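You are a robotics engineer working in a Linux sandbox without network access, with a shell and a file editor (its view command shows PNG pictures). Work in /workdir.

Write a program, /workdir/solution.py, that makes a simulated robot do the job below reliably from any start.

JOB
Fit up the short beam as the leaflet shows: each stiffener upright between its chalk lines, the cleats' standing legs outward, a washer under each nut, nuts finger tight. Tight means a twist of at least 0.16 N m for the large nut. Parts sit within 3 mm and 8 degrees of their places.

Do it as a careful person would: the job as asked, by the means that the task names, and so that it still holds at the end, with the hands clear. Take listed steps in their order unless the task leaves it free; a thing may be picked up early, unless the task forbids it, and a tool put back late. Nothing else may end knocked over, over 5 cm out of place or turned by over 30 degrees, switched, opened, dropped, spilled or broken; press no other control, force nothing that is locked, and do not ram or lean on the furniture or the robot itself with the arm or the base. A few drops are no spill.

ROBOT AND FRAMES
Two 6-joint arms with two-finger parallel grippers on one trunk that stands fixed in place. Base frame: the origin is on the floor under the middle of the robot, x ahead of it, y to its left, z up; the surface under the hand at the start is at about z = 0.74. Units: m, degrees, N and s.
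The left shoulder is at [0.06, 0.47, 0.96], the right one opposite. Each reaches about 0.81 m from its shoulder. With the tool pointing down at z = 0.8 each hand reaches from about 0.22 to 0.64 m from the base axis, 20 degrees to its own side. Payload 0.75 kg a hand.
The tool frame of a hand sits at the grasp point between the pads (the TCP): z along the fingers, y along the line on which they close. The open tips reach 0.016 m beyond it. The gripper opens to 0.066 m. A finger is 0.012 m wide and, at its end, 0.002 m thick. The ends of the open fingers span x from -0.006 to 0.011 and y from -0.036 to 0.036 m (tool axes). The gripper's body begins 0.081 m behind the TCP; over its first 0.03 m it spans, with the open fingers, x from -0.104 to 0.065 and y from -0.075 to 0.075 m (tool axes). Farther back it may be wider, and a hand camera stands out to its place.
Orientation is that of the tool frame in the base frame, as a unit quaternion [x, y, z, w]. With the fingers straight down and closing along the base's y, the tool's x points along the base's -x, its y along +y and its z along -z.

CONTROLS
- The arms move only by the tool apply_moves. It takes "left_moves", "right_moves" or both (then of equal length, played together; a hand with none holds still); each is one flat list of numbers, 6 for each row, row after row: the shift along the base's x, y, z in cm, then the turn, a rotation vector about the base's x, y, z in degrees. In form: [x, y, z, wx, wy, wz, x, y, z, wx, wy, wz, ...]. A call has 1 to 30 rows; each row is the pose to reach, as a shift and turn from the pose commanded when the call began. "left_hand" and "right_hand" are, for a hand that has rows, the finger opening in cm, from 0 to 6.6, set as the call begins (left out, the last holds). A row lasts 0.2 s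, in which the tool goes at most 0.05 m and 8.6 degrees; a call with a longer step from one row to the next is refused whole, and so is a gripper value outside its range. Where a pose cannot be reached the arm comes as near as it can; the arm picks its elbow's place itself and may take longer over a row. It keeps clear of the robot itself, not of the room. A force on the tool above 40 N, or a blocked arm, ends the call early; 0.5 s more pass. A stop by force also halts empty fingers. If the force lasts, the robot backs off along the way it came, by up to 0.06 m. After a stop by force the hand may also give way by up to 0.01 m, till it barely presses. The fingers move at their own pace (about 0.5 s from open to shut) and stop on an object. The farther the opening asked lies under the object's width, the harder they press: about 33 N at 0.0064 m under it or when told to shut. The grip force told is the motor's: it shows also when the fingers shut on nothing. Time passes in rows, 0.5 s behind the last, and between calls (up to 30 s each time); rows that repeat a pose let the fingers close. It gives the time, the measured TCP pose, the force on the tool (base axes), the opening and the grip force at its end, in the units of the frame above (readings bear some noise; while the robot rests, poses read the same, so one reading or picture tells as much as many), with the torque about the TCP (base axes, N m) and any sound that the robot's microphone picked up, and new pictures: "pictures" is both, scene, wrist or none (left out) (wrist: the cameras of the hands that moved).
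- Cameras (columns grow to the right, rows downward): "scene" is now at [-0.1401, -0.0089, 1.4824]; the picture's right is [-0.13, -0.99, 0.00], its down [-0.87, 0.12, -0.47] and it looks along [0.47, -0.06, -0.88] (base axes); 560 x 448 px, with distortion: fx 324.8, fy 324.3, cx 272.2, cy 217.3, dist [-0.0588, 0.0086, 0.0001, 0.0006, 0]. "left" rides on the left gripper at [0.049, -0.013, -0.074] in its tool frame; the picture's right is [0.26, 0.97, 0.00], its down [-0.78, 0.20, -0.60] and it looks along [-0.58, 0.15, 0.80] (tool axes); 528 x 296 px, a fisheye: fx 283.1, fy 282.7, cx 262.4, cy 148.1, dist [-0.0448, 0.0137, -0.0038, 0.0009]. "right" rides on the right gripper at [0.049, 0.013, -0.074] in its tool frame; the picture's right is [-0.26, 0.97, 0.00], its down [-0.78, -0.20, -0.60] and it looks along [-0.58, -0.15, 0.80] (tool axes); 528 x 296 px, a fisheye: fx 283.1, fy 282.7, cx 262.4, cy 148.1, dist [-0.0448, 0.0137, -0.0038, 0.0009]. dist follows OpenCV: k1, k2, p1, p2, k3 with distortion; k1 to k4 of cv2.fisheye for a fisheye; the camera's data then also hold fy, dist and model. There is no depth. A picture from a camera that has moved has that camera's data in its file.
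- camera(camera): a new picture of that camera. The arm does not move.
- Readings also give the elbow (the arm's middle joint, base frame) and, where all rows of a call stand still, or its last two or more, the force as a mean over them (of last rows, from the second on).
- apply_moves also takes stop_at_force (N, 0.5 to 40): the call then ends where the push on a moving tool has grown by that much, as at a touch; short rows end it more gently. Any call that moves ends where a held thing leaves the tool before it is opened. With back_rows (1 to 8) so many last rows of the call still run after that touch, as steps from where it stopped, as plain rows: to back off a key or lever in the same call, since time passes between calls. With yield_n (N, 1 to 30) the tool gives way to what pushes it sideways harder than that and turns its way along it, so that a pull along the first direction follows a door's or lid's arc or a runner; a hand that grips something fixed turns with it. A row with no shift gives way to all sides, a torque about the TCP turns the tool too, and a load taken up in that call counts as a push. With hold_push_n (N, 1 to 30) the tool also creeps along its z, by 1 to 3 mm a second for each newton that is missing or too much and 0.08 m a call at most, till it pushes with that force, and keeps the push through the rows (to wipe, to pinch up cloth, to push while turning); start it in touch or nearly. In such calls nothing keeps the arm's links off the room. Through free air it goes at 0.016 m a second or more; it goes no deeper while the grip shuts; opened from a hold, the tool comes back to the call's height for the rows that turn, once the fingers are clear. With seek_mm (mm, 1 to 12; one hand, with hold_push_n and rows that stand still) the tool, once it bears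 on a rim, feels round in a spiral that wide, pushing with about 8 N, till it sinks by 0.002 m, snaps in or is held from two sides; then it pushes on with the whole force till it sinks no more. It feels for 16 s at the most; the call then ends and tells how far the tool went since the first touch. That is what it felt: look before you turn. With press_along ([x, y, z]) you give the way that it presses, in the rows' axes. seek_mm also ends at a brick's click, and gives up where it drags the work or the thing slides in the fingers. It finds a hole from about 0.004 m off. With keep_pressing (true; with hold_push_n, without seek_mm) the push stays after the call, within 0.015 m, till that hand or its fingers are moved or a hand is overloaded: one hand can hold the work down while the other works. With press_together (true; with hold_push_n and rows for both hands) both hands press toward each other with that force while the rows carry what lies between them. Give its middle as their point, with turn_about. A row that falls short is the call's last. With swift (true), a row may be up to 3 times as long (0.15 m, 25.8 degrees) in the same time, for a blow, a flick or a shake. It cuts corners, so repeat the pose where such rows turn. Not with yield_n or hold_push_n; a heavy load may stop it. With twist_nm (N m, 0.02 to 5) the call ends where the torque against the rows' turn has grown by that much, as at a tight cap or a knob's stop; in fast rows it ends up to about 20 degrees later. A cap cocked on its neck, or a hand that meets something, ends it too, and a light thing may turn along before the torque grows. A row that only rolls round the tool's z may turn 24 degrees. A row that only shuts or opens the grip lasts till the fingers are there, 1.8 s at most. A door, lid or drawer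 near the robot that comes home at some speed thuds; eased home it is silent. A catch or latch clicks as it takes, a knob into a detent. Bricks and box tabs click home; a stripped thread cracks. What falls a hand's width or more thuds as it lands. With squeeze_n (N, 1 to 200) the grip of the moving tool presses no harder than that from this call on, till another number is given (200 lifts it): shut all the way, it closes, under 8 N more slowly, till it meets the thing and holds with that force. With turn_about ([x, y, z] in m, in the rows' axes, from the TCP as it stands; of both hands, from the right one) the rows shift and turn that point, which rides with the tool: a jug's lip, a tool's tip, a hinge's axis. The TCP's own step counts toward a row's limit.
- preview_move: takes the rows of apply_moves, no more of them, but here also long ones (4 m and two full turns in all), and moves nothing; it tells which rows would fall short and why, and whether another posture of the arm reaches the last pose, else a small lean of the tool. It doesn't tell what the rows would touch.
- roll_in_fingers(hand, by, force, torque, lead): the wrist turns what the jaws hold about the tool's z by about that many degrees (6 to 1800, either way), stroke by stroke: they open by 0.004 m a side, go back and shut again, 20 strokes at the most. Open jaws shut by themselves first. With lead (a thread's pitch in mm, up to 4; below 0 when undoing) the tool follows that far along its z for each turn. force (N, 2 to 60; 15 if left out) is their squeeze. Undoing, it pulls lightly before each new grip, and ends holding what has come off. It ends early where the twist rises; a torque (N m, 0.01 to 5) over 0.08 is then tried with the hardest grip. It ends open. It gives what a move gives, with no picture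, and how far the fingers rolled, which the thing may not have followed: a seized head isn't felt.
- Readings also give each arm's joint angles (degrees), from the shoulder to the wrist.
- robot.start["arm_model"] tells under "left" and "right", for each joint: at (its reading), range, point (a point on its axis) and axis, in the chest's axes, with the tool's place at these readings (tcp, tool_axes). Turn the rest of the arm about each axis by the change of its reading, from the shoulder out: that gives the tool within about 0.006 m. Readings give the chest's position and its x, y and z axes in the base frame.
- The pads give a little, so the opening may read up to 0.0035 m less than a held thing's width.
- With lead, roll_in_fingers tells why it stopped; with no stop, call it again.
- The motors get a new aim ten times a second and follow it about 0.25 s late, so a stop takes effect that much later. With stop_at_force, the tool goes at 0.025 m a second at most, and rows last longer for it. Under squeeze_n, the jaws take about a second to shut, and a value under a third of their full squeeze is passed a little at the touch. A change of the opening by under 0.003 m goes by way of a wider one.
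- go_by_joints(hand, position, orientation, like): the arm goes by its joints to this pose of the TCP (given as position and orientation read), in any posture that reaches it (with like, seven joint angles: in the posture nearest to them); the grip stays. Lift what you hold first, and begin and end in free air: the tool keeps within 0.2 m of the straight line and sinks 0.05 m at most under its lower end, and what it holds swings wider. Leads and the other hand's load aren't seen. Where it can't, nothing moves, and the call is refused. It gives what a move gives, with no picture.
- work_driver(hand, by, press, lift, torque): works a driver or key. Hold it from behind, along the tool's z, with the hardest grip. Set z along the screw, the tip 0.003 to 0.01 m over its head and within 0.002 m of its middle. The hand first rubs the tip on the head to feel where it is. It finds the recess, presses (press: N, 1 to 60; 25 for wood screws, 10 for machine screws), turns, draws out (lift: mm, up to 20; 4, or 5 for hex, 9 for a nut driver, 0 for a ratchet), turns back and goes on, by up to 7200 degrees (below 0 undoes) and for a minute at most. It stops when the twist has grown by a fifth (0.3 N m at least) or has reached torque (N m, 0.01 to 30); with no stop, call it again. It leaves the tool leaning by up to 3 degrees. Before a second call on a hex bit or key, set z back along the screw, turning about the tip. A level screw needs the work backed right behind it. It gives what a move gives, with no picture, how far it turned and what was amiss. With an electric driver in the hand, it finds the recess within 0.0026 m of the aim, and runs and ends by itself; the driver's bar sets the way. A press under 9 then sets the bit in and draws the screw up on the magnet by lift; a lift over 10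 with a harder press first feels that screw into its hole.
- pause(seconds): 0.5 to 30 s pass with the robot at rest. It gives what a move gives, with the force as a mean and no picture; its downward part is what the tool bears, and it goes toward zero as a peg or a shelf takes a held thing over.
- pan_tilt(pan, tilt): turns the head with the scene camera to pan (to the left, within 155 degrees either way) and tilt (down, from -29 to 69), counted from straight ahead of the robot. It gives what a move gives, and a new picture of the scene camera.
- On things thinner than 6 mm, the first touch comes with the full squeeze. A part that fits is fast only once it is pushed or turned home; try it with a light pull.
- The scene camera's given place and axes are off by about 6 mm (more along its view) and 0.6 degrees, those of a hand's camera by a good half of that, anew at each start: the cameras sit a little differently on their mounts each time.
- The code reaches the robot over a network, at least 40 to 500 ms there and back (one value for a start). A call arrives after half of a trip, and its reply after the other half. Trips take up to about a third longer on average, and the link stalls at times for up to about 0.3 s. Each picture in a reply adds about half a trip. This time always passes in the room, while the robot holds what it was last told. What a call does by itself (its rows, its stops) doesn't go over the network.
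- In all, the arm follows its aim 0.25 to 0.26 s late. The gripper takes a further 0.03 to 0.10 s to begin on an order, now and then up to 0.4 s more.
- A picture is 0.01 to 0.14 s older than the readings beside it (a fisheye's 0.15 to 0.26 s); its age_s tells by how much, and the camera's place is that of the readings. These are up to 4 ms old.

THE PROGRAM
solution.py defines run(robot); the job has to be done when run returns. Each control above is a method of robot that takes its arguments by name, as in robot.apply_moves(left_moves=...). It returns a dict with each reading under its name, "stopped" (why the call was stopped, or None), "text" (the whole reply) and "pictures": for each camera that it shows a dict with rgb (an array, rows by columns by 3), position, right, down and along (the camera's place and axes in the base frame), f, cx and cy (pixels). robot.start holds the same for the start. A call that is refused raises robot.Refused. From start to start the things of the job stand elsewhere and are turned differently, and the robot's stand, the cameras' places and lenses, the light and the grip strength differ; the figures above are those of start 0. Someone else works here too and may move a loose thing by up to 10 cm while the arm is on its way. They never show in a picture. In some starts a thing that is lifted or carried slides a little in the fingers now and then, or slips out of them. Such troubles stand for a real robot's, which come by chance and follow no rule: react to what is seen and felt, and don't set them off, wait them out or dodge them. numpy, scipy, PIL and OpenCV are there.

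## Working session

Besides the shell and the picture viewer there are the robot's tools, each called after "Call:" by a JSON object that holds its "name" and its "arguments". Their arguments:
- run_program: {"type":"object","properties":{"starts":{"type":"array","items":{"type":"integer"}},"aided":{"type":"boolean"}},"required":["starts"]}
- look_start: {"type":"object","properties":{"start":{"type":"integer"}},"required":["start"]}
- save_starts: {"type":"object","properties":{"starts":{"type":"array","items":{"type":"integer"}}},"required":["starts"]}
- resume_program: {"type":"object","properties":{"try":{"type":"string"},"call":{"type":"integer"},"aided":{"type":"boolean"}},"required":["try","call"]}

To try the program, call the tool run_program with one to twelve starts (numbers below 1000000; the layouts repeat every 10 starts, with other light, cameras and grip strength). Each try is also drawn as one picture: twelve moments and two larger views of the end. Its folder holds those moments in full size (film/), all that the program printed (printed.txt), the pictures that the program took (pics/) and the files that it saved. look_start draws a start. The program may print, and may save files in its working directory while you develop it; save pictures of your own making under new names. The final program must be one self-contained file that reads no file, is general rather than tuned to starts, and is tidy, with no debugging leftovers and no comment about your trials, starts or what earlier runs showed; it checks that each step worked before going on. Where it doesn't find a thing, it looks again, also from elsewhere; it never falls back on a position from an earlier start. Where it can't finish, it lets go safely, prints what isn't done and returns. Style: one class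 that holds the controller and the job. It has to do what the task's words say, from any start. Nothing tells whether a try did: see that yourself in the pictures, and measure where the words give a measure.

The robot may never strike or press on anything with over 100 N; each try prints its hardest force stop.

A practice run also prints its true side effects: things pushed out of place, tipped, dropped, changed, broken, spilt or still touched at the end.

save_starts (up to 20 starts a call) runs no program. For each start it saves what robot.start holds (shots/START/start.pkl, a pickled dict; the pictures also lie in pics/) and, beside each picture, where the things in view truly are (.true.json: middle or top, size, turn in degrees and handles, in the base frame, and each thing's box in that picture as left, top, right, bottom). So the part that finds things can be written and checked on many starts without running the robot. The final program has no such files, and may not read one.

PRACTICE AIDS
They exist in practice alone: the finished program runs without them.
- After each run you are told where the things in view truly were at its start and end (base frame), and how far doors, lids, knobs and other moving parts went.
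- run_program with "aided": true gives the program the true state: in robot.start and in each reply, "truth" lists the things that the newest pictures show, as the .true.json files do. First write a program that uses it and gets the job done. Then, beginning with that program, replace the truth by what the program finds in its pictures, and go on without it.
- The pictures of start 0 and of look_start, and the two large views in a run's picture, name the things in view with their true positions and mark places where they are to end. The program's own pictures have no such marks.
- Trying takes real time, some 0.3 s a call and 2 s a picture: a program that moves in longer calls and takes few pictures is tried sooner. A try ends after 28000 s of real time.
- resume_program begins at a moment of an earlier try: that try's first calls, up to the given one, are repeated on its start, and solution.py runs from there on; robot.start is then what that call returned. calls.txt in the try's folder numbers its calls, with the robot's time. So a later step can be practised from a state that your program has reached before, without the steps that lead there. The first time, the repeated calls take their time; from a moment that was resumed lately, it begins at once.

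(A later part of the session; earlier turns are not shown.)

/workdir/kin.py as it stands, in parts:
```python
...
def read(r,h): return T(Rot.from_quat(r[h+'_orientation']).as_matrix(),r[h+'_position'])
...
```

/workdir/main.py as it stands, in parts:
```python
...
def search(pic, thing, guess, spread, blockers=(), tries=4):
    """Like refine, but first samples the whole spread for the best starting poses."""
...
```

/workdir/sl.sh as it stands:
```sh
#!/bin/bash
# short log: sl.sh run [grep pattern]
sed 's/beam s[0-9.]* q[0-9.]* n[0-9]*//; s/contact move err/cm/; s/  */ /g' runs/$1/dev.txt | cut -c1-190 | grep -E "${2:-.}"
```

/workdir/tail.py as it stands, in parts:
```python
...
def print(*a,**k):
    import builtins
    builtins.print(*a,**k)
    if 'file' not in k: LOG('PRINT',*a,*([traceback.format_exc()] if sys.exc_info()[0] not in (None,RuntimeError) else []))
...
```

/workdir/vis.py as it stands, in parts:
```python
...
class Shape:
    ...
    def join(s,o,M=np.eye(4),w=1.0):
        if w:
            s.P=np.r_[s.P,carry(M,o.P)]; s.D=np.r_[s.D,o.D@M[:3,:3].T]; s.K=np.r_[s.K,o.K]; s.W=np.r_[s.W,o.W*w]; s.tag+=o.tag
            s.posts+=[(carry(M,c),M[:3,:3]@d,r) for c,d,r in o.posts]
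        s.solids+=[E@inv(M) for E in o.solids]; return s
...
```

```bash
cd /workdir && cat src/d_control.py src/i_job.py
```

```text
# ---------------------------------------------------------------- the controller and the job

PARKED = {hand: pointing((0.25, 0.47 * side, 1.02)) for hand, side in SIDE.items()}
SAFE_HEIGHT, PRESS, LIFT_TORQUE = 0.11, 0.006, 9.9
TIGHT, WRIST_FRICTION, SHORT_STROKE, FAIR_STROKE = 0.24, 0.03, 32 * DEG, 44 * DEG
VIEWS = [(-0.12, 0.17, 0.23, -25, 10, 0.066), (-0.07, 0.2, 0.18, -80, 0, 0.045), (-0.1, 0.12, 0.15, 20, 15, 0.066),
         (-0.12, 0.1, 0.18, -30, -15, 0.03), (-0.03, 0.15, 0.135, -45, 20, 0.066)]


def cheapest(options):
    return min(options, key=lambda option: option.cost, default=None)


class BeamFitter:
    """Finds the parts, moves the arms by what the hand cameras see, and fits up the beam."""

    def __init__(self, robot):
        self.robot, self.reply = robot, robot.start
        self.arms = {hand: SimpleNamespace(
            aim=read_pose(robot.start, hand), aim_known=False, opening=0.066, part=None, grip=None, hold=None,
            load=0.0, strength=LIFT_TORQUE, trim=np.zeros((2, 6)), offsets=np.zeros(6), mount=np.eye(4),
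            slack=np.zeros(6)) for hand in SIDE}
        self.beam, self.beam_guess, self.bench, self.sightings, self.things = None, None, None, [], []
        self.searched, self.inspected, self.dropped, self.refuted = False, False, None, []
        self.faults = RuntimeError, ValueError, cv2.error, robot.Refused
        self.errors, self.doubt = np.zeros(30), np.diag(self.error_priors() ** 2)

    # ------------------------------------------------------------ calibration

    @staticmethod
    def error_priors():
        """Likely sizes of the errors: the beam's pose, then each arm's joints and camera mount."""
        arm = np.r_[np.array([1.2, 1.0, 1.0, 2.5, 2.0, 3.0]) * DEG, [0.0025] * 3, [0.25 * DEG] * 3]
        return np.r_[0.008, 0.008, 0.003, 0.05 * DEG, 0.05 * DEG, 1 * DEG, arm, arm]

    @staticmethod
    def slots(hand):
        first = 6 if hand == "left" else 18
        return slice(first, first + 6), slice(first + 6, first + 12)

    def camera_pose(self, hand, q, told, slack=0.0):
        arm = self.arms[hand]
        return forward(hand, q + arm.offsets + slack) @ inverse(forward(hand, q)) @ told @ arm.mount

    def predict(self, hand, q, told):
        """How the camera should see the beam (the fingers, if q is None), and the errors' effect on that."""
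        joints, mount = self.slots(hand)
        arm, effect = self.arms[hand], np.zeros((6, 30))
        if q is None:
            view = inverse(MOUNT[hand] @ arm.mount)
        else:
            view = inverse(self.camera_pose(hand, q, told)) @ self.beam
            effect[:, :6] = np.eye(6)
            back = np.kron(np.eye(2), self.beam[:3, :3].T)
            effect[:, joints] = -back @ jacobian(hand, q + arm.offsets, self.beam[:3, 3])
        effect[:, mount] = -adjoint(inverse(view))
        return view, effect

    def calibrate(self):
        """Least squares over all sightings for the beam's pose, the joints' offsets and the camera mounts."""
        prior, before = np.diag(self.error_priors() ** -2.0), self.beam
        for _ in range(3):
            normal, pull = prior.copy(), -prior @ self.errors
            for hand, q, told, seen, info in self.sightings:
                view, effect = self.predict(hand, q, told)
                miss = untwist(inverse(view) @ seen)
                weighted = effect.T @ info / np.sqrt(1 + miss @ info @ miss / 20)
                normal, pull = normal + weighted @ effect, pull + weighted @ miss
            self.doubt = np.linalg.inv(normal)
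            self.errors = self.errors + self.doubt @ pull
            self.beam = self.beam_guess @ twist(self.errors[:6])
            for hand, arm in self.arms.items():
                joints, mount = self.slots(hand)
                arm.offsets, arm.mount = self.errors[joints], twist(self.errors[mount])
        for thing in self.things:
            thing.pose = self.beam @ inverse(before) @ thing.pose

    def record(self, hand, q, told, seen, info, play):
        """Keeps a sighting, trusted no further than the play (a spread) that the model leaves out."""
        info = 0.4 * info
        info = info - info @ play @ np.linalg.solve(np.eye(play.shape[1]) + play.T @ info @ play, play.T @ info)
        self.sightings.append((hand, q, told, seen, info))
        self.calibrate()

    def sight_fingers(self, hand, pic):
        view, effect = self.predict(hand, None, None)
        play = spread_of((0.0002, 0.0005, 0.0003), 0.1)
        spread = np.linalg.cholesky(effect @ self.doubt @ effect.T + play @ play.T)
        bare = SimpleNamespace(**{**vars(pic), "pose": np.eye(4), "free": np.ones_like(pic.free)})
        fit = search(bare, finger_shape(round(self.arms[hand].opening, 4))[0], view, spread)
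        if fit and fit.share > 0.75:
            self.record(hand, None, None, fit.pose, fit.info, play)
        return fit

    def sight_beam(self, hand, pic):
        """Finds the camera's true pose from the beam; a hand without a load learns from it for good."""
        arm, q = self.arms[hand], self.joints(hand)
        view, effect = self.predict(hand, q, pic.told)
        bend = np.array([0.04, 0.04, 0.05, 0.1, 0.1, 0.1]) * DEG * (1 + 5 * arm.load)
        play = effect[:, self.slots(hand)[0]] * bend
        spread = np.linalg.cholesky(effect @ self.doubt @ effect.T + play @ play.T)
        fit = search(pic, SHAPES["beam"], pic.pose @ view, spread, self.solids(fixed=False), tries=6)
        if not fit or fit.size < 25 or fit.share < 0.6:
            return None
        seen = inverse(pic.pose) @ fit.pose
        if not arm.load:
            self.record(hand, q, pic.told, seen, fit.info, play)
            view = self.predict(hand, q, pic.told)[0]
        weighted = play.T @ fit.info * 0.4
        arm.slack = bend * np.linalg.solve(np.eye(6) + weighted @ play, weighted @ untwist(inverse(view) @ seen))
        pic.pose = self.camera_pose(hand, q, pic.told, arm.slack)
        return fit

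    def hand_picture(self, hand):
        """The hand's newest picture with its true pose, the fingers masked out."""
        if hand not in self.reply.get("pictures", {}):
            self.reply = {**self.reply, **self.robot.camera(camera=hand)}
        arm, pic = self.arms[hand], picture(self.reply["pictures"][hand])
        pic.pose = self.camera_pose(hand, self.joints(hand), pic.told, arm.slack)
        for body in finger_shape(round(self.reply[hand + "_grip_width"], 3))[1]:
            cover(pic, carry(inverse(MOUNT[hand] @ arm.mount), body))
        return pic

    def learn_arm(self, hand):
        """Looks at the beam and the fingers from several postures."""
        side, seen = SIDE[hand], 0
        for x, y, z, heading, tilt, opening in VIEWS:
            goal = pointing(self.beam[:3, 3] + (x, side * y, z), side * heading * DEG, tilt * DEG)
            self.move(hand, from_polar(hand, to_polar(hand, goal), 0.58), opening=opening, look=True)
            self.sight_fingers(hand, self.hand_picture(hand))
            seen += bool(self.sight_beam(hand, self.hand_picture(hand)))
        return seen >= 3

    # ------------------------------------------------------------ motion

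    def joints(self, hand):
        return read_joints(self.reply, hand)

    def tool(self, hand):
        """Where the tool truly is."""
        arm = self.arms[hand]
        return forward(hand, self.joints(hand) + arm.offsets + arm.slack)

    def motor_angles(self, hand, tool):
        arm = self.arms[hand]
        return solve_joints(hand, tool) - arm.offsets - arm.slack

    def resting_aim(self, hand, q):
        """The aim at which the arm rests at these angles; after a stop the robot sets about the same."""
        return forward(hand, q - rest_band(hand, q, self.arms[hand].load).mean(0))

    def send(self, hand, aims, opening=None, look=False, swift=False, **options):
        """Plays the aims row by row. Returns why they were stopped, or None."""
        arm, rows, last = self.arms[hand], [], self.arms[hand].aim
        pace, options = (3, {**options, "swift": True}) if swift else (1, options)
        for aim in aims:
            rows += between(last, aim, 0.048 * pace, 8.3 * DEG * pace)
            last = aim
        while rows:
            count = next((i for i, row in enumerate(rows[:30]) if np.linalg.norm(gap(arm.aim, row)[3:]) > 2.7), 30)
            part, rows = rows[:count], rows[count:]
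            call = {hand + "_moves": [float(value) for row in part
                                      for value in gap(arm.aim, row) * np.repeat([100, 1 / DEG], 3)], **options}
            if opening is not None:
                call[hand + "_hand"], arm.opening, opening = round(100 * opening, 2), opening, None
            if look and not rows:
                call["pictures"] = "wrist"
            self.reply = self.robot.apply_moves(**call)
            arm.aim = part[-1]
            stop = self.reply["stopped"] or next((key for key in self.reply if "out of reach" in key), None)
            if stop:
                arm.aim, arm.aim_known = self.resting_aim(hand, self.joints(hand)), False
                return stop
        return None

    def overloaded(self, hand, q):
        """Whether the shoulder can only hold or lower its load here, but not raise it."""
        arm = self.arms[hand]
        return arm.load > 0 and shoulder_torque(hand, q, arm.load) > arm.strength

    def track_for(self, hand, poses):
        """Motor angles from here through the poses. An overloaded shoulder stays, and the tool leans instead."""
        track = [self.joints(hand)]
        for pose in poses:
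            q = self.motor_angles(hand, pose)
            if q[1] < track[-1][1] and self.overloaded(hand, track[-1]):
                q = with_shoulder_at(hand, q, track[-1][1], self.arms[hand].hold[:3, 3])
            track.append(q)
        return np.array(track)

    def follow(self, hand, poses, opening=None, wait=0, look=False, free=True, **options):
        """Leads the tool through these true poses, each joint's aim set ahead by its sag and friction.
        In free air it learns from where the arm ends up, and a stop is a fault; otherwise the stop is returned."""
        arm, start, track = self.arms[hand], self.joints(hand), self.track_for(hand, poses)
        low, high = rest_band(hand, start, arm.load) + arm.trim
        place = np.clip((start - solve_joints(hand, arm.aim) - low) / (high - low), 0.15, 0.85)
        aims, turned = [arm.aim] * wait, start.copy()
        for previous, q in zip(track, track[1:]):
            going = np.abs(q - turned) > (0.03 if free else 0.12) * DEG
            new_place = np.where(going, q < turned, place)
            if np.abs(new_place - place)[1:3].max() > 0.4:
                low, high = rest_band(hand, previous, arm.load) + arm.trim
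                aims.append(forward(hand, previous - low - new_place * (high - low)))
            place, turned = new_place, np.where(going, q, turned)
            low, high = rest_band(hand, q, arm.load) + arm.trim
            aims.append(forward(hand, q - low - place * (high - low)))
        stretched = track[-1][2] < -62 * DEG
        stop = self.send(hand, aims + aims[-1:] * (free * (1 + 5 * stretched) + look), opening, look, **options)
        if stop and "blocked" in stop and (torque := shoulder_torque(hand, self.joints(hand), arm.load)) > 9:
            arm.strength = min(arm.strength, torque - 0.2)
        if free and stop:
            raise RuntimeError(f"the {hand} arm's move ended early: {stop}")
        if free:
            miss = gap(forward(hand, track[-1]), forward(hand, self.joints(hand)))[:3]
            lever = jacobian(hand, track[-1])[:3, :3]
            share = np.linalg.solve(lever.T @ lever + 0.006 * np.eye(3), lever.T @ miss)
            for joint in np.flatnonzero(np.isin(place[:3], (0, 1)) & (np.linalg.norm(miss) < 0.008)):
                arm.trim[int(place[joint]), joint] += 0.35 * share[joint]
            arm.trim += np.outer([-0.5, 0.5], np.maximum(arm.trim[0] - arm.trim[1] - 0.6 * (high - low), 0))
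        return stop

    def move(self, hand, goal, stride=0.03, **options):
        return self.follow(hand, between(self.tool(hand), goal, stride), **options)

    def settle(self, hand, goal, within=0.0007, tries=4):
        """Creeps onto a pose in free air."""
        for _ in range(tries):
            miss = gap(*(forward(hand, q) for q in self.track_for(hand, [goal])))
            if np.linalg.norm(miss[:3] * (1, 1, 0.5)) < within and np.linalg.norm(miss[3:]) < 0.7 * DEG:
                return
            self.follow(hand, [goal])

    def relax(self, hand, opening):
        """Lets the arm bear only itself and press on nothing, then opens the fingers."""
        arm = self.arms[hand]
        arm.load = 0.0
        self.send(hand, [self.resting_aim(hand, self.joints(hand))])
        self.send(hand, [arm.aim], opening)

    def jump(self, hand, goal):
        """Goes to a pose by the joints, after which the arm's aim is known exactly."""
        arm, aim = self.arms[hand], self.resting_aim(hand, self.motor_angles(hand, goal))
        self.reply = self.robot.go_by_joints(hand=hand, position=aim[:3, 3].tolist(),
                                             orientation=Rotation.from_matrix(aim[:3, :3]).as_quat().tolist(),
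                                             like=list(self.reply[hand + "_joint angles"]))
        arm.aim_known = not self.reply["stopped"]
        arm.aim = aim if arm.aim_known else self.resting_aim(hand, self.joints(hand))

    def bulk(self, hand):
        """The shapes that go with the hand, and their poses in the tool frame."""
        arm = self.arms[hand]
        if arm.part:
            return [(hand_shape(hand, arm.grip.width), np.eye(4)), (SHAPES[arm.part.kind], arm.hold)]
        return [(hand_shape(hand, round(arm.opening, 3)), np.eye(4))]

    def aloft(self, hand, tool):
        """The pose raised, if need be, till the hand and its load are above all that lies on the bench."""
        lowest = min(carry(tool @ pose, thing.points)[:, 2].min() for thing, pose in self.bulk(hand))
        return shifted(tool, max(self.beam[2, 3] + SAFE_HEIGHT - lowest, 0) * UP)

    def travel(self, hand, goal, **options):
        """Rises, swings round the shoulder clear of the leaflet, and comes down on the goal."""
        arm, start = self.arms[hand], self.tool(hand)
        first, last = (to_polar(hand, self.aloft(hand, pose)) for pose in (start, goal))
        way = last - first
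        count = int(max(np.linalg.norm(way[:3] * (1, max(first[0], last[0]), 1)) / 0.035,
                        np.hypot(way[1] + way[3], way[4]) / (7.5 * DEG))) + 2
        tall = [PLATFORM] + [body for thing in self.things if thing.kind == "leaflet"
                             for body in placed(SHAPES["leaflet"], thing.pose)]
        swings = []
        for pull, lift in ((0, 0), (0.04, 0), (0, 0.04), (0.08, 0.03), (0.14, 0.06)):
            swing = [from_polar(hand, first + way * share + np.sin(np.pi * share) * np.array([-pull, 0, lift, 0, 0, 0]))
                     for share in np.linspace(0, 1, count + 1)]
            swing = [from_polar(hand, to_polar(hand, self.aloft(hand, pose))) for pose in swing]
            room = min(clearance(thing, tool @ pose, tall) for tool in swing[1:-1] for thing, pose in self.bulk(hand))
            swings.append((room, swing))
            if room > 0.01:
                break
        swing = max(swings, key=lambda option: option[0])[1]
        poses = between(start, swing[0], 0.03)
        if not arm.aim_known:
            self.follow(hand, poses, free=False)
            self.jump(hand, self.tool(hand))
            poses = []
        self.follow(hand, poses + swing + between(swing[-1], goal, 0.03), **options)

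    def hop(self, hand, goal, **options):
        """Takes a load low and straight to a goal that is near and freely reached, else travels there."""
        start, solids = self.tool(hand), self.solids()
        raised = shifted(start, 0.025 * UP)
        poses = between(raised, goal, 0.015)
        if apart(start, goal) < 0.12 and all(self.strain(hand, tool) < 1 and clearance(thing, tool @ pose, solids) > 0.006
                                             for tool in poses for thing, pose in self.bulk(hand)):
            return self.follow(hand, between(start, raised, 0.01) + poses, **options)
        return self.travel(hand, goal, **options)

    def park(self, hand):
        if np.linalg.norm(self.tool(hand)[:3, 3] - PARKED[hand][:3, 3]) > 0.03:
            self.travel(hand, PARKED[hand])

    # ------------------------------------------------------------ the job

    def open_seats(self, kind):
        taken = [part.seat for part in self.all_of(kind)]
        return [index for index in range(len(KINDS[kind].seats)) if index not in taken]

    def undone(self, kind):
        """How many seats of a kind still lack their part, or their nut's last turn."""
        return len(KINDS[kind].seats) - sum(part.seat is not None and (kind != "nut" or part.tight)
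                                            for part in self.all_of(kind))

    def work_left(self):
        """What is still to do, in parts; a nut on its stud counts by its height."""
        heights = [nut.pose[2, 3] - self.seat_of(nut)[2, 3] for nut in self.started_nuts()]
        return sum(map(self.undone, STEPS)) - sum(0.9 - height / 0.02 for height in heights)

    def started_nuts(self):
        return [nut for nut in self.all_of("nut") if nut.seat is not None and not nut.tight]

    def next_leg(self, kind):
        """Pairs loose parts with open seats by nearness, and gives the first pair that has a plan."""
        parts, indices = self.loose(kind), self.open_seats(kind)
        seats = [self.beam @ KINDS[kind].seats[index] for index in indices]
        distances = np.array([[apart(part.pose, seat) ** 2 for seat in seats] for part in parts])
        pairs = sorted(zip(*linear_sum_assignment(distances)), key=lambda pair: (not parts[pair[0]].seen_close, pair[1]))
        pairs += [pair for pair in product(range(len(parts)), range(len(seats))) if pair not in pairs]
        for burden, (i, j) in product((1, 0.85, 0) if KINDS[kind].mass else (1,), pairs):
            if leg := self.plan(parts[i], seats[j], burden):
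                return parts[i], indices[j], leg
        return None

    def advance(self, kind):
        """Takes one part one leg further."""
        if kind == "nut" and self.started_nuts():
            return self.run_down(self.started_nuts()[0])
        if not self.loose(kind) or self.missing(kind) and not self.searched:
            self.scout(kind)
            if not self.missing(kind):
                return None
        if not self.loose(kind):
            raise RuntimeError(f"a {kind} was not found")
        if fallen := [part for part in self.loose(kind) if self.fallen(part)]:
            return self.stand_up(fallen[0])
        if not (choice := self.next_leg(kind)):
            part = self.loose(kind)[-1]
            return self.shove(part, grips_for(kind, True)) if part.seen_close else self.confirm(part)
        part, index, leg = choice
        grip, seat = leg.take.grip, KINDS[kind].seats[index]
        put = inverse(self.beam) @ leg.put
        if not self.reach_for(part, leg.take):
            return None
        self.grasp(part, grip)
        if leg.manner == "drag":
            return self.drag(grip.hand, self.beam @ put)
        if leg.manner == "relay":
            return self.set_down(grip.hand, self.beam @ put, grip)
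        self.insert(grip.hand, seat, self.beam @ put, grip)
        if kind == "nut":
            return self.start_nut(grip.hand, index, grip)
        if not self.is_seated(self.let_go(grip.hand, KINDS[kind].release), part, seat):
            if part.stray:
                self.confirm(part)
            raise RuntimeError(f"the {kind} is not on its seat")
        part.seat = index
        if kind == "washer":
            part.pose = self.beam @ seat

    def recover(self):
        """Leaves the hands empty and open after a fault."""
        for hand, arm in self.arms.items():
            if arm.part and not self.gripping(hand):
                self.lose(arm.part, (self.tool(hand) @ arm.hold)[:3, 3])
                arm.part = None
            if arm.part:
                self.put_aside(hand)
            elif arm.opening < 0.01:
                self.relax(hand, min(self.reply[hand + "_grip_width"] + 0.012, 0.066))

    def inspect(self):
        """Looks once more at the stiffeners, which nothing holds in their places."""
        for part in self.all_of("stiffener"):
            seat, middle = KINDS["stiffener"].seats[part.seat], middle_of("stiffener", part.pose)
            pics = (self.peer_at(middle, distance, shun) for distance, shun in ((0.11, None), (0.13, part.pose)))
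            if not any(self.is_seated(pic, part, seat, 0.0027) for pic in pics if pic):
                part.seat = None
                if part.stray:
                    self.confirm(part)
                raise RuntimeError("a stiffener has left its place")
        self.inspected = True

    def prepare(self):
        for hand in SIDE:
            self.jump(hand, PARKED[hand])
        self.find_workplace()
        self.survey()
        for hand in SIDE:
            if not self.learn_arm(hand):
                raise RuntimeError(f"the {hand} camera did not find the beam")
            self.park(hand)

    def fit_up(self):
        """Works through the leaflet's steps; gives up after several faults or many moves without headway."""
        least, patience = np.inf, 0
        while not self.inspected:
            if self.work_left() < least - 0.03:
                least, patience = self.work_left(), 24
            if (patience := patience - 1) < 0:
                return
            try:
                self.recover()
                kind = next(filter(self.undone, STEPS), None)
                self.advance(kind) if kind else self.inspect()
            except self.faults as fault:
                print("Trouble:", fault)
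                patience -= 3

    def withdraw(self):
        self.recover()
        for hand in SIDE:
            self.park(hand)

    def do_job(self):
        for steps in ((self.prepare, self.fit_up), (self.withdraw,)):
            try:
                for step in steps:
                    step()
            except self.faults as fault:
                print("Stopped:", fault)
        left = [f"{count} x {kind}" for kind in STEPS if (count := self.undone(kind))]
        print("Not done: " + ", ".join(left) if left else "The beam is fitted up.")


def run(robot):
    BeamFitter(robot).do_job()
```

```bash
cd /workdir && ./sl.sh 026_start603 | head -150
```

```text
5/5s survey le[669 -9] ra[274 48] wa[274 129] wa[274 75] wa[274 21] wa[274 -33] ho[304 286] st[304 286] ho[ 303 -402] st[ 303 -402] nu[310 -98] nu[ 270 -158] nu[ 270 -248] nu[ 356 -269] cl[ 
10/34s arm left True [444.3 -46.4 752.5] [-0.6 0. -0.2 2.2 0.3 1.1] [ 2.2 -1.7 5.3]
16/58s arm right True [440.4 -50.7 751.3] [ 0. 0.4 -0.4 -0.6 2.1 0.5] [-3.6 2. 3.1]
17/62s PLAN stiffener [-144. 346.3 -9. ] y-89 -> 0 seat left c1.5 t25 h-89>-0 0s
18/67s see True s0.93 q0.74 n120 [-144. 343.8 -9.3] y-90 moved [-0. -2.5 -0.3] true [0.3, 0.295] z0.743 y-90 t0
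19/69s see True s0.94 q0.77 n141 [-143.8 343. -9.2] y-90 moved [ 0.2 -0.8 0.1] true [0.3, 0.295] z0.743 y-90 t0
23/75s grasp w 0.0076 33.1 off [2.9 0.4 0.3]
24/76s DROP stiffener 4 20 soft [-140.9 343.9 110.5] y-90
 !25 stopped in row 9 (left hand): the held thing left the tool; the commanded pose is now the measured one heard: thud
PRINT Trouble: injected drop
31/88s notice stiffener [('stiffener', '[-102.2 315.6 -12.2] y96')]
32/94s see False nofit [-102.2 315.6 -12.2] y96 moved [0. 0. 0.] true [0.343, 0.266] z0.74 y-84 t0
33/98s see False nofit [-102.2 315.6 -12.2] y96 moved [0. 0. 0.] true [0.343, 0.266] z0.74 y-84 t0
33/98s CONFIRM stiffener [-102.2 315.6 -12.2] y96 -> True [-102. 316.3 -12.1] y96 true [0.343, 0.266] z0.74 y-84 t0 23s
33/98s PLAN stiffener [-102. 316.3 -12.1] y96 -> 0 seat left c0.7 t25 h-84>-0 0s
34/125s see True nofit [-101.4 313.5 -12.6] y96 moved [ 0.6 -2.9 -0.6] true [0.343, 0.266] z0.74 y-84 t0
38/131s grasp w 0.0077 32.0 off [ 0.2 0.1 -0.1]
39/137s held [ 0.2 -0.1 -0.2] [ 0.3 0.3 -0.1] at [ -0.1 43.2 100.7] y-18 lean0.2 true [0.443, -0.005] z0.853 y-18 t0
40/139s held [-0. -0. -0.] [ 0. -0. 0.] at [-0.3 44. 87.7] y-18 lean0.3 true [0.442, -0.005] z0.84 y-18 t0
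45/147s cm [-0.4 -1.2 1.2] F [0.5, -1.2, -1.0] [-0.5 43.8 70.2] y-18
46/148s cm [-0.5 -0.7 2.2] F [1.4, -1.3, -1.2] [-0.6 44.2 49.7] y-18
47/150s cm [-0.1 -1.1 2.6] F [0.1, 0.3, -2.7] [-0.2 43.8 43.1] y-18
49/154s cm [ 0.5 -0.4 1.2] F [-3.2, 6.3, -3.7] [ 2.4 44.5 43.7] y-0
52/159s seated True [-0.1 46.1 44.2] y0 lean0.0 true [0.445, -0.004] z0.795 y0 t0
52/159s PLAN stiffener [-147.4 -341.6 -9. ] y88 -> 1 seat right c1.0 t0 h88>-0 0s
54/170s see True s0.84 q0.77 n164 [-144.1 -340.2 -9.8] y90 moved [ 3.3 1.3 -0.8] true [0.3, -0.395] z0.743 y-90 t0
55/172s see True s0.88 q0.73 n142 [-144.1 -341.4 -10.2] y90 moved [ 0.1 -1.2 -0.4] beam nofit true [0.3, -0.395] z0.743 y-90 t0
60/180s grasp w 0.0074 33.6 off [-0.1 -0.2 -0.5]
61/186s held [ 0.1 0. -0.3] [0. 0.1 0.2] at [ 2.7 -44.4 103.8] y-18 lean0.7 true [0.443, -0.094] z0.855 y162 t1
62/188s held [ 1.7 0. -0.2] [-0. 1.8 0.1] at [ -0.6 -45.5 87.5] y-18 lean2.4 true [0.441, -0.095] z0.839 y162 t1
67/195s cm [1.4 0.6 0.1] F [1.0, 1.2, -1.2] [ 1.2 -44.3 69.1] y-18
68/197s cm [1.1 0.4 1.4] F [2.1, 1.0, -1.6] [ 0.9 -44.6 48.9] y-18
69/198s cm [1.3 0.9 3. ] F [0.4, -0.8, 1.6] [ 1.1 -44.1 43.5] y-18
71/203s cm [ 0. -1.3 0.7] F [-1.7, -2.6, 0.2] [ 3.3 -46.4 43.2] y0
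72/204s cm [ 0. -1.6 -1.6] F [1.6, -0.3, -7.0] [ 3.3 -46.8 45.9] y-0
73/205s cm [ 0.1 -0.5 3.8] F [3.6, 2.2, -3.0] [ 3.4 -45.6 46.3] y-0
74/207s cm [ 0. -1.3 2.8] F [-4.2, -3.0, 2.9] [ 3.3 -46.5 43.3] y-0
75/208s cm [ 0.1 -1.4 -1.7] F [1.8, 1.2, -5.5] [ 3.3 -46.7 45.8] y0
76/209s cm [0.9 0.8 4.1] F [5.1, 5.5, -3.9] [ 4.3 -44.1 46.6] y0
77/211s cm [-0. 0.7 2.7] F [-0.1, -1.3, 6.2] [ 3.2 -44.2 43.2] y-0
80/216s seated False [ -0.1 -42.4 43.6] y0 lean0.0 true [0.446, -0.092] z0.795 y-180 t0
PRINT Trouble: the stiffener is not on its seat
80/216s PLAN stiffener [ -0.1 -42.4 43.6] y0 -> 1 seat right c0.0 t0 h-0>-0 0s
81/219s see True s0.90 q0.75 n118 [ 0.5 -42.4 44.6] y0 moved [0.6 0.1 1. ] true [0.446, -0.092] z0.795 y-180 t0
PRINT Trouble: the hand did not get to the stiffener
85/225s PLAN stiffener [ 0.5 -42.4 44.6] y0 -> 1 seat right c0.0 t0 h-0>-0 0s
86/227s see True s0.92 q0.78 n102 [ 0.8 -42.3 44.4] y-0 moved [ 0.2 0.1 -0.2] true [0.446, -0.092] z0.795 y-180 t0
87/230s see True s0.89 q0.76 n117 [ 0.2 -42.3 45. ] y0 moved [-0.6 -0.1 0.6] true [0.446, -0.092] z0.795 y-180 t0
90/234s grasp w 0.0078 33.1 off [ 0. -0.6 -0.5]
91/235s cm [ 0.3 0.9 -1.7] F [1.6, 3.6, -4.9] [ 0. -44.1 45.8] y0
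92/236s cm [0.3 0.8 3.2] F [3.4, 5.0, -2.7] [ 0. -44.2 45.7] y0
93/238s cm [0.3 1. 5.3] F [-0.4, 2.3, -3.9] [ 0.1 -43.9 45.8] y-0
96/242s seated False [ 0. -41.1 45. ] y-1 lean0.0 true [0.446, -0.091] z0.795 y180 t0
PRINT Trouble: the stiffener is not on its seat
96/242s PLAN stiffener [ 0. -41.1 45. ] y-1 -> 1 seat right c0.0 t0 h-1>-0 0s
97/245s see True s0.86 q0.70 n117 [ 0.7 -41.5 44.4] y-0 moved [ 0.7 -0.5 -0.6] true [0.446, -0.091] z0.795 y180 t0
101/251s grasp w 0.0075 33.0 off [-0.8 -1.1 -0.7]
102/252s cm [ 0.8 1.5 -1.4] F [4.7, 6.0, 0.1] [ 0.6 -43.5 46.1] y0
103/254s cm [0.8 1.2 4. ] F [0.7, 1.5, -4.7] [ 0.5 -43.7 46.5] y-0
104/255s cm [0.9 1.3 4.7] F [3.1, 4.0, -4.9] [ 0.7 -43.5 45.2] y-0
105/256s cm [ 0.4 0. -1.3] F [4.0, 3.6, -6.0] [ 0.2 -45. 46.2] y-0
106/257s cm [0.4 0. 4.1] F [-1.6, -0.2, -5.2] [ 0.2 -45. 46.6] y-0
107/259s cm [0.4 0.5 3.8] F [-4.5, -5.1, 4.6] [ 0.2 -44.5 44.3] y-0
110/264s seated False [ 0.2 -42.6 44.9] y0 lean0.0 true [0.445, -0.092] z0.795 y-180 t0
PRINT Trouble: the stiffener is not on its seat
110/264s PLAN stiffener [ 0.2 -42.6 44.9] y0 -> 1 seat right c0.0 t0 h0>-0 0s
111/267s see True s0.74 q0.67 n116 [ 0.5 -42.3 44.5] y0 moved [ 0.3 0.3 -0.4] true [0.445, -0.092] z0.795 y-180 t0
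116/274s grasp w 0.0074 32.5 off [ 0.1 1.2 -0.6]
117/275s cm [ 0.5 -0.1 -2.5] F [1.4, 1.9, -1.1] [ 0.2 -45.2 45. ] y-0
118/276s cm [ 1.3 -0.1 2.8] F [5.2, 5.1, -0.6] [ 1. -45.1 45.3] y-0
121/280s seated False [ -0.2 -43. 43.7] y0 lean0.0 true [0.445, -0.092] z0.795 y180 t0
PRINT Trouble: the stiffener is not on its seat
121/280s PLAN stiffener [ -0.2 -43. 43.7] y0 -> 1 seat right c0.0 t0 h-0>-0 0s
122/284s see True s0.83 q0.75 n117 [ 0.3 -42.5 44.7] y-0 moved [0.5 0.5 0.9] true [0.445, -0.092] z0.795 y180 t0
127/291s grasp w 0.0075 32.6 off [-0.8 0.2 -0.6]
128/292s cm [-0.3 0.8 -0.8] F [5.5, 5.1, -5.4] [ -0.5 -44.2 46.7] y-0
129/293s cm [ 0.4 -0. 4.3] F [4.0, 4.3, -1.9] [ 0.2 -44.9 46.8] y-0
130/295s cm [-0.4 -0.8 3.4] F [-3.3, -3.8, 6.1] [ -0.7 -45.8 43.9] y-0
133/300s seated False [ 0.2 -42.3 44.5] y-0 lean0.0 true [0.445, -0.092] z0.795 y180 t0
PRINT Trouble: the stiffener is not on its seat
PRINT Not done: 1 x stiffener, 2 x cleat
134/306s END {'stiffener': 1, 'cleat': 2, 'washer': 0, 'nut': 0}
```

```bash
cd /workdir && cat > t31.py <<'E'
import re,glob,sys
for f in sorted(glob.glob('runs/02[3-9]*/dev.txt')+glob.glob('runs/0[3-9]*/dev.txt')):
    L=open(f).read().splitlines(); hand=None; last=None; out=[]
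    for l in L:
        m=re.search(r'PLAN (\w+) .* (left|right)',l)
        if m: kind,hand=m.groups()
        m=re.search(r'contact move err.*\] *\[ *([-\d.]+) +([-\d.]+) +([-\d.]+) *\]',l)
        if m: last=[float(x) for x in m.groups()]
        m=re.search(r'seated (\w+) *\[ *([-\d.]+) +([-\d.]+) +([-\d.]+) *\]',l)
        if m and last and kind=='stiffener':
            s=[float(x) for x in m.groups()[1:]]
            out.append(f"{hand[0]} {last[1]:.1f}>{s[1]:.1f}({s[1]-last[1]:+.1f},z{last[2]-s[2]:+.1f})"); last=None
    print(f.split('/')[1],' | '.join(out))
E
python3 t31.py
```

```text
023_start200 
023_start201 
023_start202 
023_start203 
023_start204 l 44.1>45.3(+1.2,z-0.6) | r -44.3>-44.4(-0.1,z+0.2)
023_start205 l 43.9>43.1(-0.8,z+0.9) | r 47.1>46.5(-0.6,z+0.7) | r -44.3>-44.2(+0.1,z-0.7)
023_start206 r 45.7>45.4(-0.3,z+1.0) | r -45.3>-45.3(+0.0,z-0.7)
023_start207 r 46.0>45.0(-1.0,z-0.8) | r -44.2>-44.8(-0.6,z+0.1)
023_start208 l 45.6>45.8(+0.2,z-0.4) | r -43.8>-44.8(-1.0,z+0.1)
023_start209 l 45.2>46.7(+1.5,z-1.0) | r -44.5>-44.3(+0.2,z-0.5)
023_start210 l 44.9>43.8(-1.1,z-0.1) | r -44.4>-44.6(-0.2,z+3.0)
023_start211 l 44.5>45.5(+1.0,z+0.3) | r -45.2>-45.6(-0.4,z+0.0)
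024_start45 l 44.7>46.7(+2.0,z-1.7) | r -44.2>-43.4(+0.8,z+0.1)
024_start46 
024_start47 r 99.4>45.0(-54.4,z-54.1) | r 45.4>45.0(-0.4,z+1.4) | r -150.5>-45.0(+105.5,z+22.0)
024_start48 l 44.4>44.3(-0.1,z+1.4) | r -44.5>-45.1(-0.6,z+0.5)
024_start50 r -44.5>-45.3(-0.8,z+1.8)
024_start51 l 44.1>45.5(+1.4,z-0.9)
024_start54 l 44.6>44.9(+0.3,z-0.2) | r -44.0>-44.7(-0.7,z+0.3)
024_start55 l 44.5>45.9(+1.4,z-0.6)
024_start56 r 99.8>45.0(-54.8,z-55.9)
024_start57 r 45.9>45.3(-0.6,z+0.4) | r -44.2>-43.2(+1.0,z+1.1)
024_start58 l 44.7>46.4(+1.7,z-0.5) | r -42.3>-42.3(+0.0,z+0.0)
024_start59 l 44.3>46.2(+1.9,z+0.0) | r -46.1>-46.1(+0.0,z-0.4)
025_start45 l 43.0>45.0(+2.0,z+2.8) | r -44.6>-44.3(+0.3,z+0.1)
025_start46 r 44.8>44.3(-0.5,z-1.5) | r -45.6>-45.7(-0.1,z-0.3)
025_start47 r 45.2>44.8(-0.4,z+0.5) | r -44.9>-44.5(+0.4,z-0.1)
025_start50 l 44.4>44.6(+0.2,z-0.2) | r -45.1>-46.1(-1.0,z+0.5)
025_start502 l 42.2>43.2(+1.0,z-0.7) | r -43.8>-45.3(-1.5,z+0.2)
025_start51 l 44.5>45.8(+1.3,z-0.6) | r -45.1>-45.6(-0.5,z-0.5)
025_start55 l 43.8>45.2(+1.4,z+0.0) | r -43.8>-42.2(+1.6,z-1.1)
025_start56 r 46.0>44.8(-1.2,z+0.3) | r -44.3>-45.4(-1.1,z-0.1)
025_start58 l 44.4>45.5(+1.1,z+0.1) | r -43.9>-44.5(-0.6,z-0.1)
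025_start59 l 44.6>46.0(+1.4,z+0.5) | r -44.1>-43.9(+0.2,z+0.7)
025_start600 r 45.1>45.0(-0.1,z+0.0) | r -43.9>-44.3(-0.4,z+1.2)
025_start607 r 45.5>45.6(+0.1,z+1.0) | r -44.7>-44.4(+0.3,z-0.2)
026_start500 l 44.6>46.0(+1.4,z-0.4) | r -44.9>-45.5(-0.6,z+0.3)
026_start502 l 43.6>44.2(+0.6,z-0.7) | r -44.6>-45.3(-0.7,z-0.7)
026_start505 l 44.6>44.9(+0.3,z-0.2) | r -46.2>-43.9(+2.3,z-0.1)
026_start507 r 46.1>46.2(+0.1,z-0.6) | r -44.0>-44.1(-0.1,z-0.2)
026_start508 l 44.7>44.7(+0.0,z-0.3) | r -44.1>-43.6(+0.5,z+0.1)
026_start601 l 45.2>46.0(+0.8,z-0.1) | r -44.3>-45.2(-0.9,z-0.8)
026_start602 l 44.3>43.3(-1.0,z-1.0) | r -45.5>-45.7(-0.2,z-0.7)
026_start603 l 44.5>46.1(+1.6,z-0.5) | r -44.2>-42.4(+1.8,z-0.4) | r -43.9>-41.1(+2.8,z+0.8) | r -44.5>-42.6(+1.9,z-0.6) | r -45.1>-43.0(+2.1,z+1.6) | r -45.8>-42.3(+3.5,z-0.6)
026_start604 
026_start606 r 45.9>45.4(-0.5,z+0.3) | r -45.4>-45.6(-0.2,z-0.2)
026_start608 
026_start609 l 43.9>45.3(+1.4,z-0.5) | r -43.3>-42.5(+0.8,z-1.2) | l -47.5>-45.7(+1.8,z+0.6)
```

```bash
cd /workdir && cat src/e_find.py
```

```text
    # ------------------------------------------------------------ finding things

    def add(self, kind, pose, holder=None, stray=False):
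        """A stray has fallen, and may lie anywhere in any attitude."""
        self.things.append(SimpleNamespace(kind=kind, pose=pose, holder=holder, stray=stray, seat=None,
                                           seen_close=False, confirmed=False, tight=False))
        return self.things[-1]

    def forget(self, part):
        self.things, self.searched = [thing for thing in self.things if thing is not part], False
        if part.stray and self.dropped is None:
            self.dropped = part.pose[:3, 3]

    def lose(self, part, point):
        """Forgets a part that has fallen from a point, and notes the place below it."""
        self.forget(part)
        over_beam = depth_in(placed(CHANNEL, self.beam)[0], point[None] + 0.03 * UP)[0] > 0
        self.dropped = np.r_[point[:2], self.beam[2, 3] + (WEB_TOP if over_beam else -BEARER)]

    def all_of(self, kind):
        return [thing for thing in self.things if thing.kind == kind]

    def seat_of(self, part):
        return self.beam @ KINDS[part.kind].seats[part.seat]

    def loose(self, kind):
        return [part for part in self.all_of(kind) if part.seat is None]

    def missing(self, kind):
        return len(KINDS[kind].seats) - len(self.all_of(kind))

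    def scene_picture(self):
        """A picture from the head, with its pose put right by the beam, and the parked hands masked out."""
        pic = picture(self.robot.camera(camera="scene")["pictures"]["scene"])
        spread = adjoint(inverse(self.beam) @ pic.pose) @ spread_of(0.008, 0.8)
        fit = search(pic, SHAPES["beam"], self.beam, spread, self.solids(fixed=False))
        if fit and fit.share > 0.5:
            pic.pose = self.beam @ inverse(fit.pose) @ pic.pose
        for hand in SIDE:
            cover_solids(pic, placed(hand_shape(hand, 0.066), self.tool(hand)), 4)
        return pic

    def find_workplace(self):
        """Finds the beam, the leaflet and the bench."""
        for pan, tilt in ((0, 50), (0, 42), (15, 55), (-15, 55)):
            fit = find_beam(picture(self.robot.pan_tilt(pan=pan, tilt=tilt)["pictures"]["scene"]))
            if fit:
                break
        else:
            raise RuntimeError("the beam was not found")
        self.beam = self.beam_guess = level((*fit.pose[:2, 3], BENCH_Z + BEARER), wrap(yaw_of(fit.pose), np.pi))
        pic = self.scene_picture()
        cover_solids(pic, placed(SHAPES["beam"], self.beam), 1)
        if fit := find_leaflet(pic, self.beam):
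            cover_solids(pic, placed(SHAPES["leaflet"], self.add("leaflet", fit.pose).pose))
        self.bench = find_bench(pic, self.beam)

    def notice_fixtures(self, pic):
        """Adds the washers' rack and the stiffeners' holders, with what they hold, if they are still unknown."""
        for kind, count, form, content in (("rack", 1, "rack", "washer"), ("holder", 1, "full holder", "stiffener"),
                                           ("holder", 2, "full holder", "stiffener")):
            if len(self.all_of(kind)) >= count or not self.missing(content):
                continue
            view = copied(pic)
            cover_solids(view, self.solids(fixed=False) + placed(SHAPES["beam"], self.beam), 1)
            keep_to(view, self.bench)
            if fit := find_fixture(view, form, self.beam):
                fixture = self.add(kind, level((*fit.pose[:2, 3], self.beam[2, 3] - BEARER), yaw_of(fit.pose)))
                places = [(x, 0, PEG_Z) for x in PEGS_X] if kind == "rack" else [(0, 0, SLOT_Z)]
                for place in places[:self.missing(content)]:
                    self.add(content, fixture.pose @ level(place), fixture)

    def convincing(self, pic, kind, fit):
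        if kind == "nut" and not pic.fisheye and (fit.quality < 0.56 or darkness(pic, self.beam, fit.pose) > 0.7):
            return False
        if kind == "nut" and pic.fisheye and self.on_bench(fit.pose):
            return fit.size > 8 and fit.share > 0.7 and contrast(pic, fit.pose) < 0.68
        return fit.size > 4 and fit.share > 0.66 and fit.quality > 0.48

    def ground(self, *without):
        return ground_map(self.solids(*without), self.beam[2, 3] - BEARER)

    def search_area(self, pic):
        """The room over the bench; a hand's camera also sees the strip that the robot hides from its head."""
        return hull(np.r_[self.bench.corners, self.bench.corners - (0.05 * pic.fisheye, 0, 0)])

    def is_new(self, kind, pose):
        """Whether a place is neither that of a known part nor one where a close look has just found none."""
        others = self.all_of(kind) + [part for part in self.refuted if part.kind == kind]
        return all(np.linalg.norm(middle_of(kind, part.pose) - middle_of(kind, pose)) > 0.018 for part in others)

    def spot(self, pic, kind, known):
        """The poses of what looks like a part of a kind on the bench, best first; of the things known only these."""
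        pic, area, found = copied(pic), self.search_area(pic), []
        cover_solids(pic, self.solids(*known, fixed=False))
        cover_solids(pic, placed(SHAPES["beam"], self.beam), 1)
        keep_to(pic, area)
        for fit in scan(pic, kind, self.beam, area):
            others = [body for pose in found for body in placed(SHAPES[kind], shifted(pose, -0.002 * UP))]
            if self.convincing(pic, kind, fit) and clearance(SHAPES[kind], fit.pose, others) > -0.001:
                found.append(level((*fit.pose[:2, 3], self.beam[2, 3] - BEARER), yaw_of(fit.pose)))
        return found

    def unexplained(self, pic, kind, *without):
        """A picture without the known things; of those on which a part of this kind may lie, only without the edges."""
        pic, solids, light = copied(pic), self.solids(*without), not KINDS[kind].mass
        mask_edges(pic, SHAPES["beam"], self.beam, solids)
        for thing in self.things:
            if any(thing is other for other in without):
                continue
            below = self.dropped is not None and apart(thing.pose, frame(self.dropped)) < 0.12
            bears = (thing.kind == "cleat" and below) if kind == "stiffener" else (thing.kind == "rack" and light)
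            if thing.seat is not None or bears:
                mask_edges(pic, SHAPES[thing.kind], thing.pose, solids)
            else:
                cover_solids(pic, placed(SHAPES[thing.kind], thing.pose), 3)
        return pic

    @staticmethod
    def convincing_stray(pic, kind, fit):
        """Whether a fit rests on enough edges, and on edges that run in more than one direction."""
        length = np.ptp(SHAPES[kind].edges[:, :2]) * pic.focal[0] / np.linalg.norm((fit.pose - pic.pose)[:3, 3])
        least, most = np.linalg.eigvalsh(fit.info[:3, :3])[1:]
        if kind == "nut" and contrast(pic, fit.pose) > 0.85 or fit.size < length * (0.7 if kind == "washer" else 0.35):
            return False
        return fit.share > 0.78 and fit.quality > 0.45 and least > most * (0.03 if pic.fisheye else 0.18)

    def spans_beam(self, kind, fit):
        """Whether a fit is that of a stiffener standing square in the beam, where the flanges hide its ends."""
        pose = inverse(self.beam) @ fit.pose
        within = (np.abs(pose[:3, 3] - WEB_TOP * UP) < (0.004, 0.13, 0.003)).all() and abs(pose[0, 0]) > 0.98
        return kind == "stiffener" and within and lean_of(pose) < 3 * DEG and fit.share > 0.92 and fit.size > 40

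    def strays_in(self, view, kind, area, leaning, *without):
        """The convincing fits of a fallen part within an area of an unexplained picture, best first."""
        fits = rummage(view, kind, self.ground(*without), area, self.solids(*without), leaning)
        return [fit for fit in fits if self.convincing_stray(view, kind, fit) or self.spans_beam(kind, fit)]

    def notice(self, pic, kind):
        """Adds the loose parts of a kind that a picture shows, in place of any that have gone from the bench."""
        strays_only, heavy = kind in ("stiffener", "washer"), KINDS[kind].mass > 0
        if (strays_only or self.dropped is not None) and self.missing(kind) and (pic.fisheye or heavy):
            for leaning in (False, True)[:1 + (pic.fisheye and heavy)]:
                for fit in self.strays_in(self.unexplained(pic, kind), kind, self.search_area(pic), leaning):
                    if self.is_new(kind, fit.pose):
                        self.add(kind, fit.pose, stray=True)
                        return
        if strays_only:
            return
        known = [part for part in self.loose(kind) if self.on_bench(part.pose) and not part.stray]
        found, view = self.spot(pic, kind, known), copied(pic)
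        cover_solids(view, self.solids(*known), 1)
        gone = [part for part in known if all(apart(part.pose, pose) > 0.018 for pose in found)
                and in_view(view, pixels_of(view, part.pose[None, :3, 3]), 10)[0]]
        for pose in found[:len(KINDS[kind].seats)]:
            if self.is_new(kind, pose):
                if not self.missing(kind) and gone:
                    self.forget(gone.pop())
                if self.missing(kind):
                    self.add(kind, pose, stray=self.dropped is not None)

    def notice_seated(self, pic, kind):
        """Adds a part that has fallen right onto its studs."""
        for index, rise in product(self.open_seats(kind), (0.012, 0.006, 0.0) if kind == "nut" else (0.0,)):
            seat = KINDS[kind].seats[index]
            pose = shifted(self.beam @ seat, rise * UP)
            likely = self.dropped is not None and (kind != "nut" or apart(pose, frame(self.dropped)) < 0.03)
            if likely and kind != "stiffener" and self.missing(kind) and index in self.open_seats(kind):
                part = self.add(kind, pose)
                part.seat = index
                if kind == "nut" and not self.sight_nut(pic, part, 0.78):
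                    self.forget(part)
                elif kind != "nut" and not self.is_seated(pic, part, seat, share=0.78):
                    self.forget(part)

    def survey(self):
        for hand in SIDE:
            self.park(hand)
        pic = self.scene_picture()
        self.notice_fixtures(pic)
        for kind in ("nut", "cleat", "stiffener", "washer"):
            if self.missing(kind) or any(self.on_bench(part.pose) for part in self.loose(kind)):
                self.notice(pic, kind)

    def peer_at(self, point, distance=0.17, shun=None):
        """Brings the better placed hand's camera to look at a point, if need be from aside of the line that is the
        x axis of a pose. Gives its picture, or None."""
        views = []
        for hand, tilt, turn in product(SIDE, (-20, -5, 10, 25, 40), (0, 40, -40, 90, -90)):
            tool = pointing(point, bearing_of(hand, point) + turn * DEG, tilt * DEG)
            tool = tool @ frame((0.3 * distance, 0, -distance))
            for _ in range(3):
                tool = tool @ frame(np.array([0.4, 0, -1]) * (self.aloft(hand, tool) - tool)[2, 3])
            strain = self.strain(hand, tool)
            if strain < 0.9 and self.room(hand, 0.066, tool, self.solids()) > 0.01:
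                aside = 1 if shun is None else np.linalg.norm((inverse(shun) @ tool @ MOUNT[hand])[1:3, 3]) / 0.1
                cost = strain + (tilt + 20) / 40 + abs(turn) / 90 + 4 * max(1 - aside, 0)
                views.append(SimpleNamespace(hand=hand, tool=tool, cost=cost))
        if not views:
            return None
        view = cheapest(views)
        self.use(view.hand)
        self.travel(view.hand, view.tool, opening=0.066, look=True)
        return self.look(view.hand)

    def identify(self, pics, part):
        """Finds how a part lies about its believed place, as all the pictures bear out best. Tells if it is there."""
        kind, middle, solids, options = part.kind, middle_of(part.kind, part.pose), self.solids(part), []
        views = [self.unexplained(pic, kind, part) for pic in pics]
        reach = np.array([1, 1, 4]) * (0.06 if KINDS[kind].mass else 0.025)
        for leaning, view in product((False, True)[:1 + (KINDS[kind].mass > 0)], views):
            if leaning and options and cheapest(options).share > 0.85:
                break
            fits = self.strays_in(view, kind, box(middle - reach, middle + reach), leaning, part)[:12]
            believed = search(view, SHAPES[kind], part.pose, spread_of(0.001, 0.5), solids)
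            for fit in fits + [believed] * bool(believed and believed.share > 0.92 and believed.size > 25):
                checks = [refine(other, SHAPES[kind], fit.pose, spread_of(0.0015, 1), solids) for other in views]
                checks = [check for check in checks if check and check.size > 0.3 * fit.size]
                if (share := min((check.share for check in checks), default=0)) > 0.62:
                    cost = -sum(check.value - 0.3 * check.size for check in checks)
                    options.append(SimpleNamespace(pose=fit.pose, share=share, cost=cost))
        if options:
            part.pose, part.stray, part.seen_close = cheapest(options).pose, True, True
        return bool(options)

    def confirm(self, part):
        """Looks closely at a part from two sides; if it is not there, what else the pictures show takes its place."""
        pics, shun, part.seen_close = [], None, False
        while len(pics) < 2 and not part.seen_close:
            if not (pic := self.peer_at(middle_of(part.kind, part.pose), 0.14, shun)):
                break
            pics, shun = pics + [pic], frame(pic.pose[:3, 3], part.pose[:3, :3])
            self.sight_part(pic, part, 0.025)
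        part.confirmed = part.seen_close or self.identify(pics, part)
        if not part.confirmed:
            self.forget(part)
            self.refuted.append(part)
            for pic in pics[-1:]:
                self.notice(pic, part.kind)

    def scout(self, kind):
        """Searches where a part fell, then with the head, then with the hands' cameras in the beam and all over."""
        x, y, z = self.beam[:3, 3]
        points, self.refuted = [None], []
        if self.dropped is not None:
            points = [self.dropped, None] + list(carry(self.beam, [(0, y, WEB_TOP) for y in (-0.12, 0.12, 0)]))
        grid = np.array([(row, y + across, z - BEARER) for across in (-0.24, -0.06, 0.12, 0.3, 0.48, -0.42)
                         for row in (max(self.bench.low[0], 0.22) + 0.03, x - 0.12, x + 0.02, x + 0.14)])
        near = np.linalg.norm(grid - self.dropped, axis=1) if self.dropped is not None else grid[:, 0]
        for point in points + list(grid[np.argsort(near, kind="stable")]):
            checked = self.all_of(kind)
            if point is None:
                self.survey()
            elif pic := self.peer_at(point):
                self.notice_fixtures(pic)
                self.notice_seated(pic, kind)
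                self.notice(pic, kind)
            for _ in range(4):
                if fresh := [part for part in self.loose(kind) if all(part is not other for other in checked)]:
                    checked.append(fresh[0])
                    self.confirm(fresh[0])
            if not self.missing(kind):
                self.dropped = None
                break
        else:
            self.dropped = self.beam[:3, 3] + WEB_TOP * UP if self.dropped is None else self.dropped
        self.searched = True

    def look(self, hand):
        """The hand's picture, with the camera's pose checked against the beam and what it holds found anew."""
        arm, pic = self.arms[hand], self.hand_picture(hand)
        camera = MOUNT[hand] @ arm.mount
        rest = copied(pic)
        if arm.part:
            thing, tool = SHAPES[arm.part.kind], pic.pose @ inverse(camera)
            spread = adjoint(inverse(arm.hold)) @ spread_of((0.001, 0.0003, 0.001), (1, 1.5, 0.4))
            fits = [search(pic, thing, tool @ arm.hold, spread * (k, 1, k, 1, k, 1)) for k in (1, 4)]
            fit = max(filter(None, fits), key=lambda fit: fit.value + 2 * (fit is fits[0]), default=None)
            if fit and fit.share > 0.6:
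                arm.hold = inverse(tool) @ fit.pose
            cover_solids(rest, placed(thing, tool @ arm.hold), 3)
        self.sight_beam(hand, rest)
        pic.pose = rest.pose
        return pic

    def sight_stray(self, pic, part):
        """Like sight_part, for a fallen part whose attitude is known."""
        kind, view = part.kind, self.unexplained(pic, part.kind, part)
        fit = polish_fallen(view, kind, part.pose, self.ground(part), self.solids(part))
        if not fit or fit.share < 0.62 or np.linalg.norm(middle_of(kind, fit.pose) - middle_of(kind, part.pose)) > 0.008:
            return False
        if np.linalg.norm(gap(part.pose, fit.pose)[3:]) < np.pi / 2:
            part.pose = fit.pose
        return True

    def sight_part(self, pic, part, reach=0.012):
        """Finds a resting part's exact pose near where it is believed to be. Returns whether it is there."""
        if part.stray:
            return part.seen_close and self.sight_stray(pic, part)
        kind, pose, blockers = part.kind, part.pose, self.solids(part)
        if kind == "stiffener" and part.holder:
            kind, pose, blockers = "full holder", part.pose @ level((0, 0, -SLOT_Z)), []
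        within = 180 if kind == "nut" or part.kind != "stiffener" and not part.seen_close else 8
        found = hunt(pic, edge_field(pic), SHAPES[kind], pose, yaws_of(kind, within), reach)
        fits = [polish(pic, SHAPES[kind], start, blockers, 0.001) for _, start in [(0, pose)] + found[:3]]
        fit = max(filter(None, fits), key=lambda fit: fit.value, default=None)
        expected = fit and part.kind == "stiffener" and apart(fit.pose, pose) < 0.006 and fit.share > 0.62
        if not fit or not (self.convincing(pic, kind, fit) or expected):
            return False
        if kind == "full holder":
            part.holder.pose, fit.pose = fit.pose, fit.pose @ level((0, 0, SLOT_Z))
            fit = refine(pic, SHAPES["stiffener"], fit.pose, spread_of((0.0005, 0.0003, 0.0003), 0.2),
                         self.solids(part), reaches=(4, 3)) or fit
        turn = wrap(yaw_of(fit.pose) - yaw_of(part.pose), PERIOD[part.kind] * DEG) * (part.kind != "washer")
        part.pose, part.seen_close = level(fit.pose[:3, 3], yaw_of(part.pose) + turn), True
        return True
```

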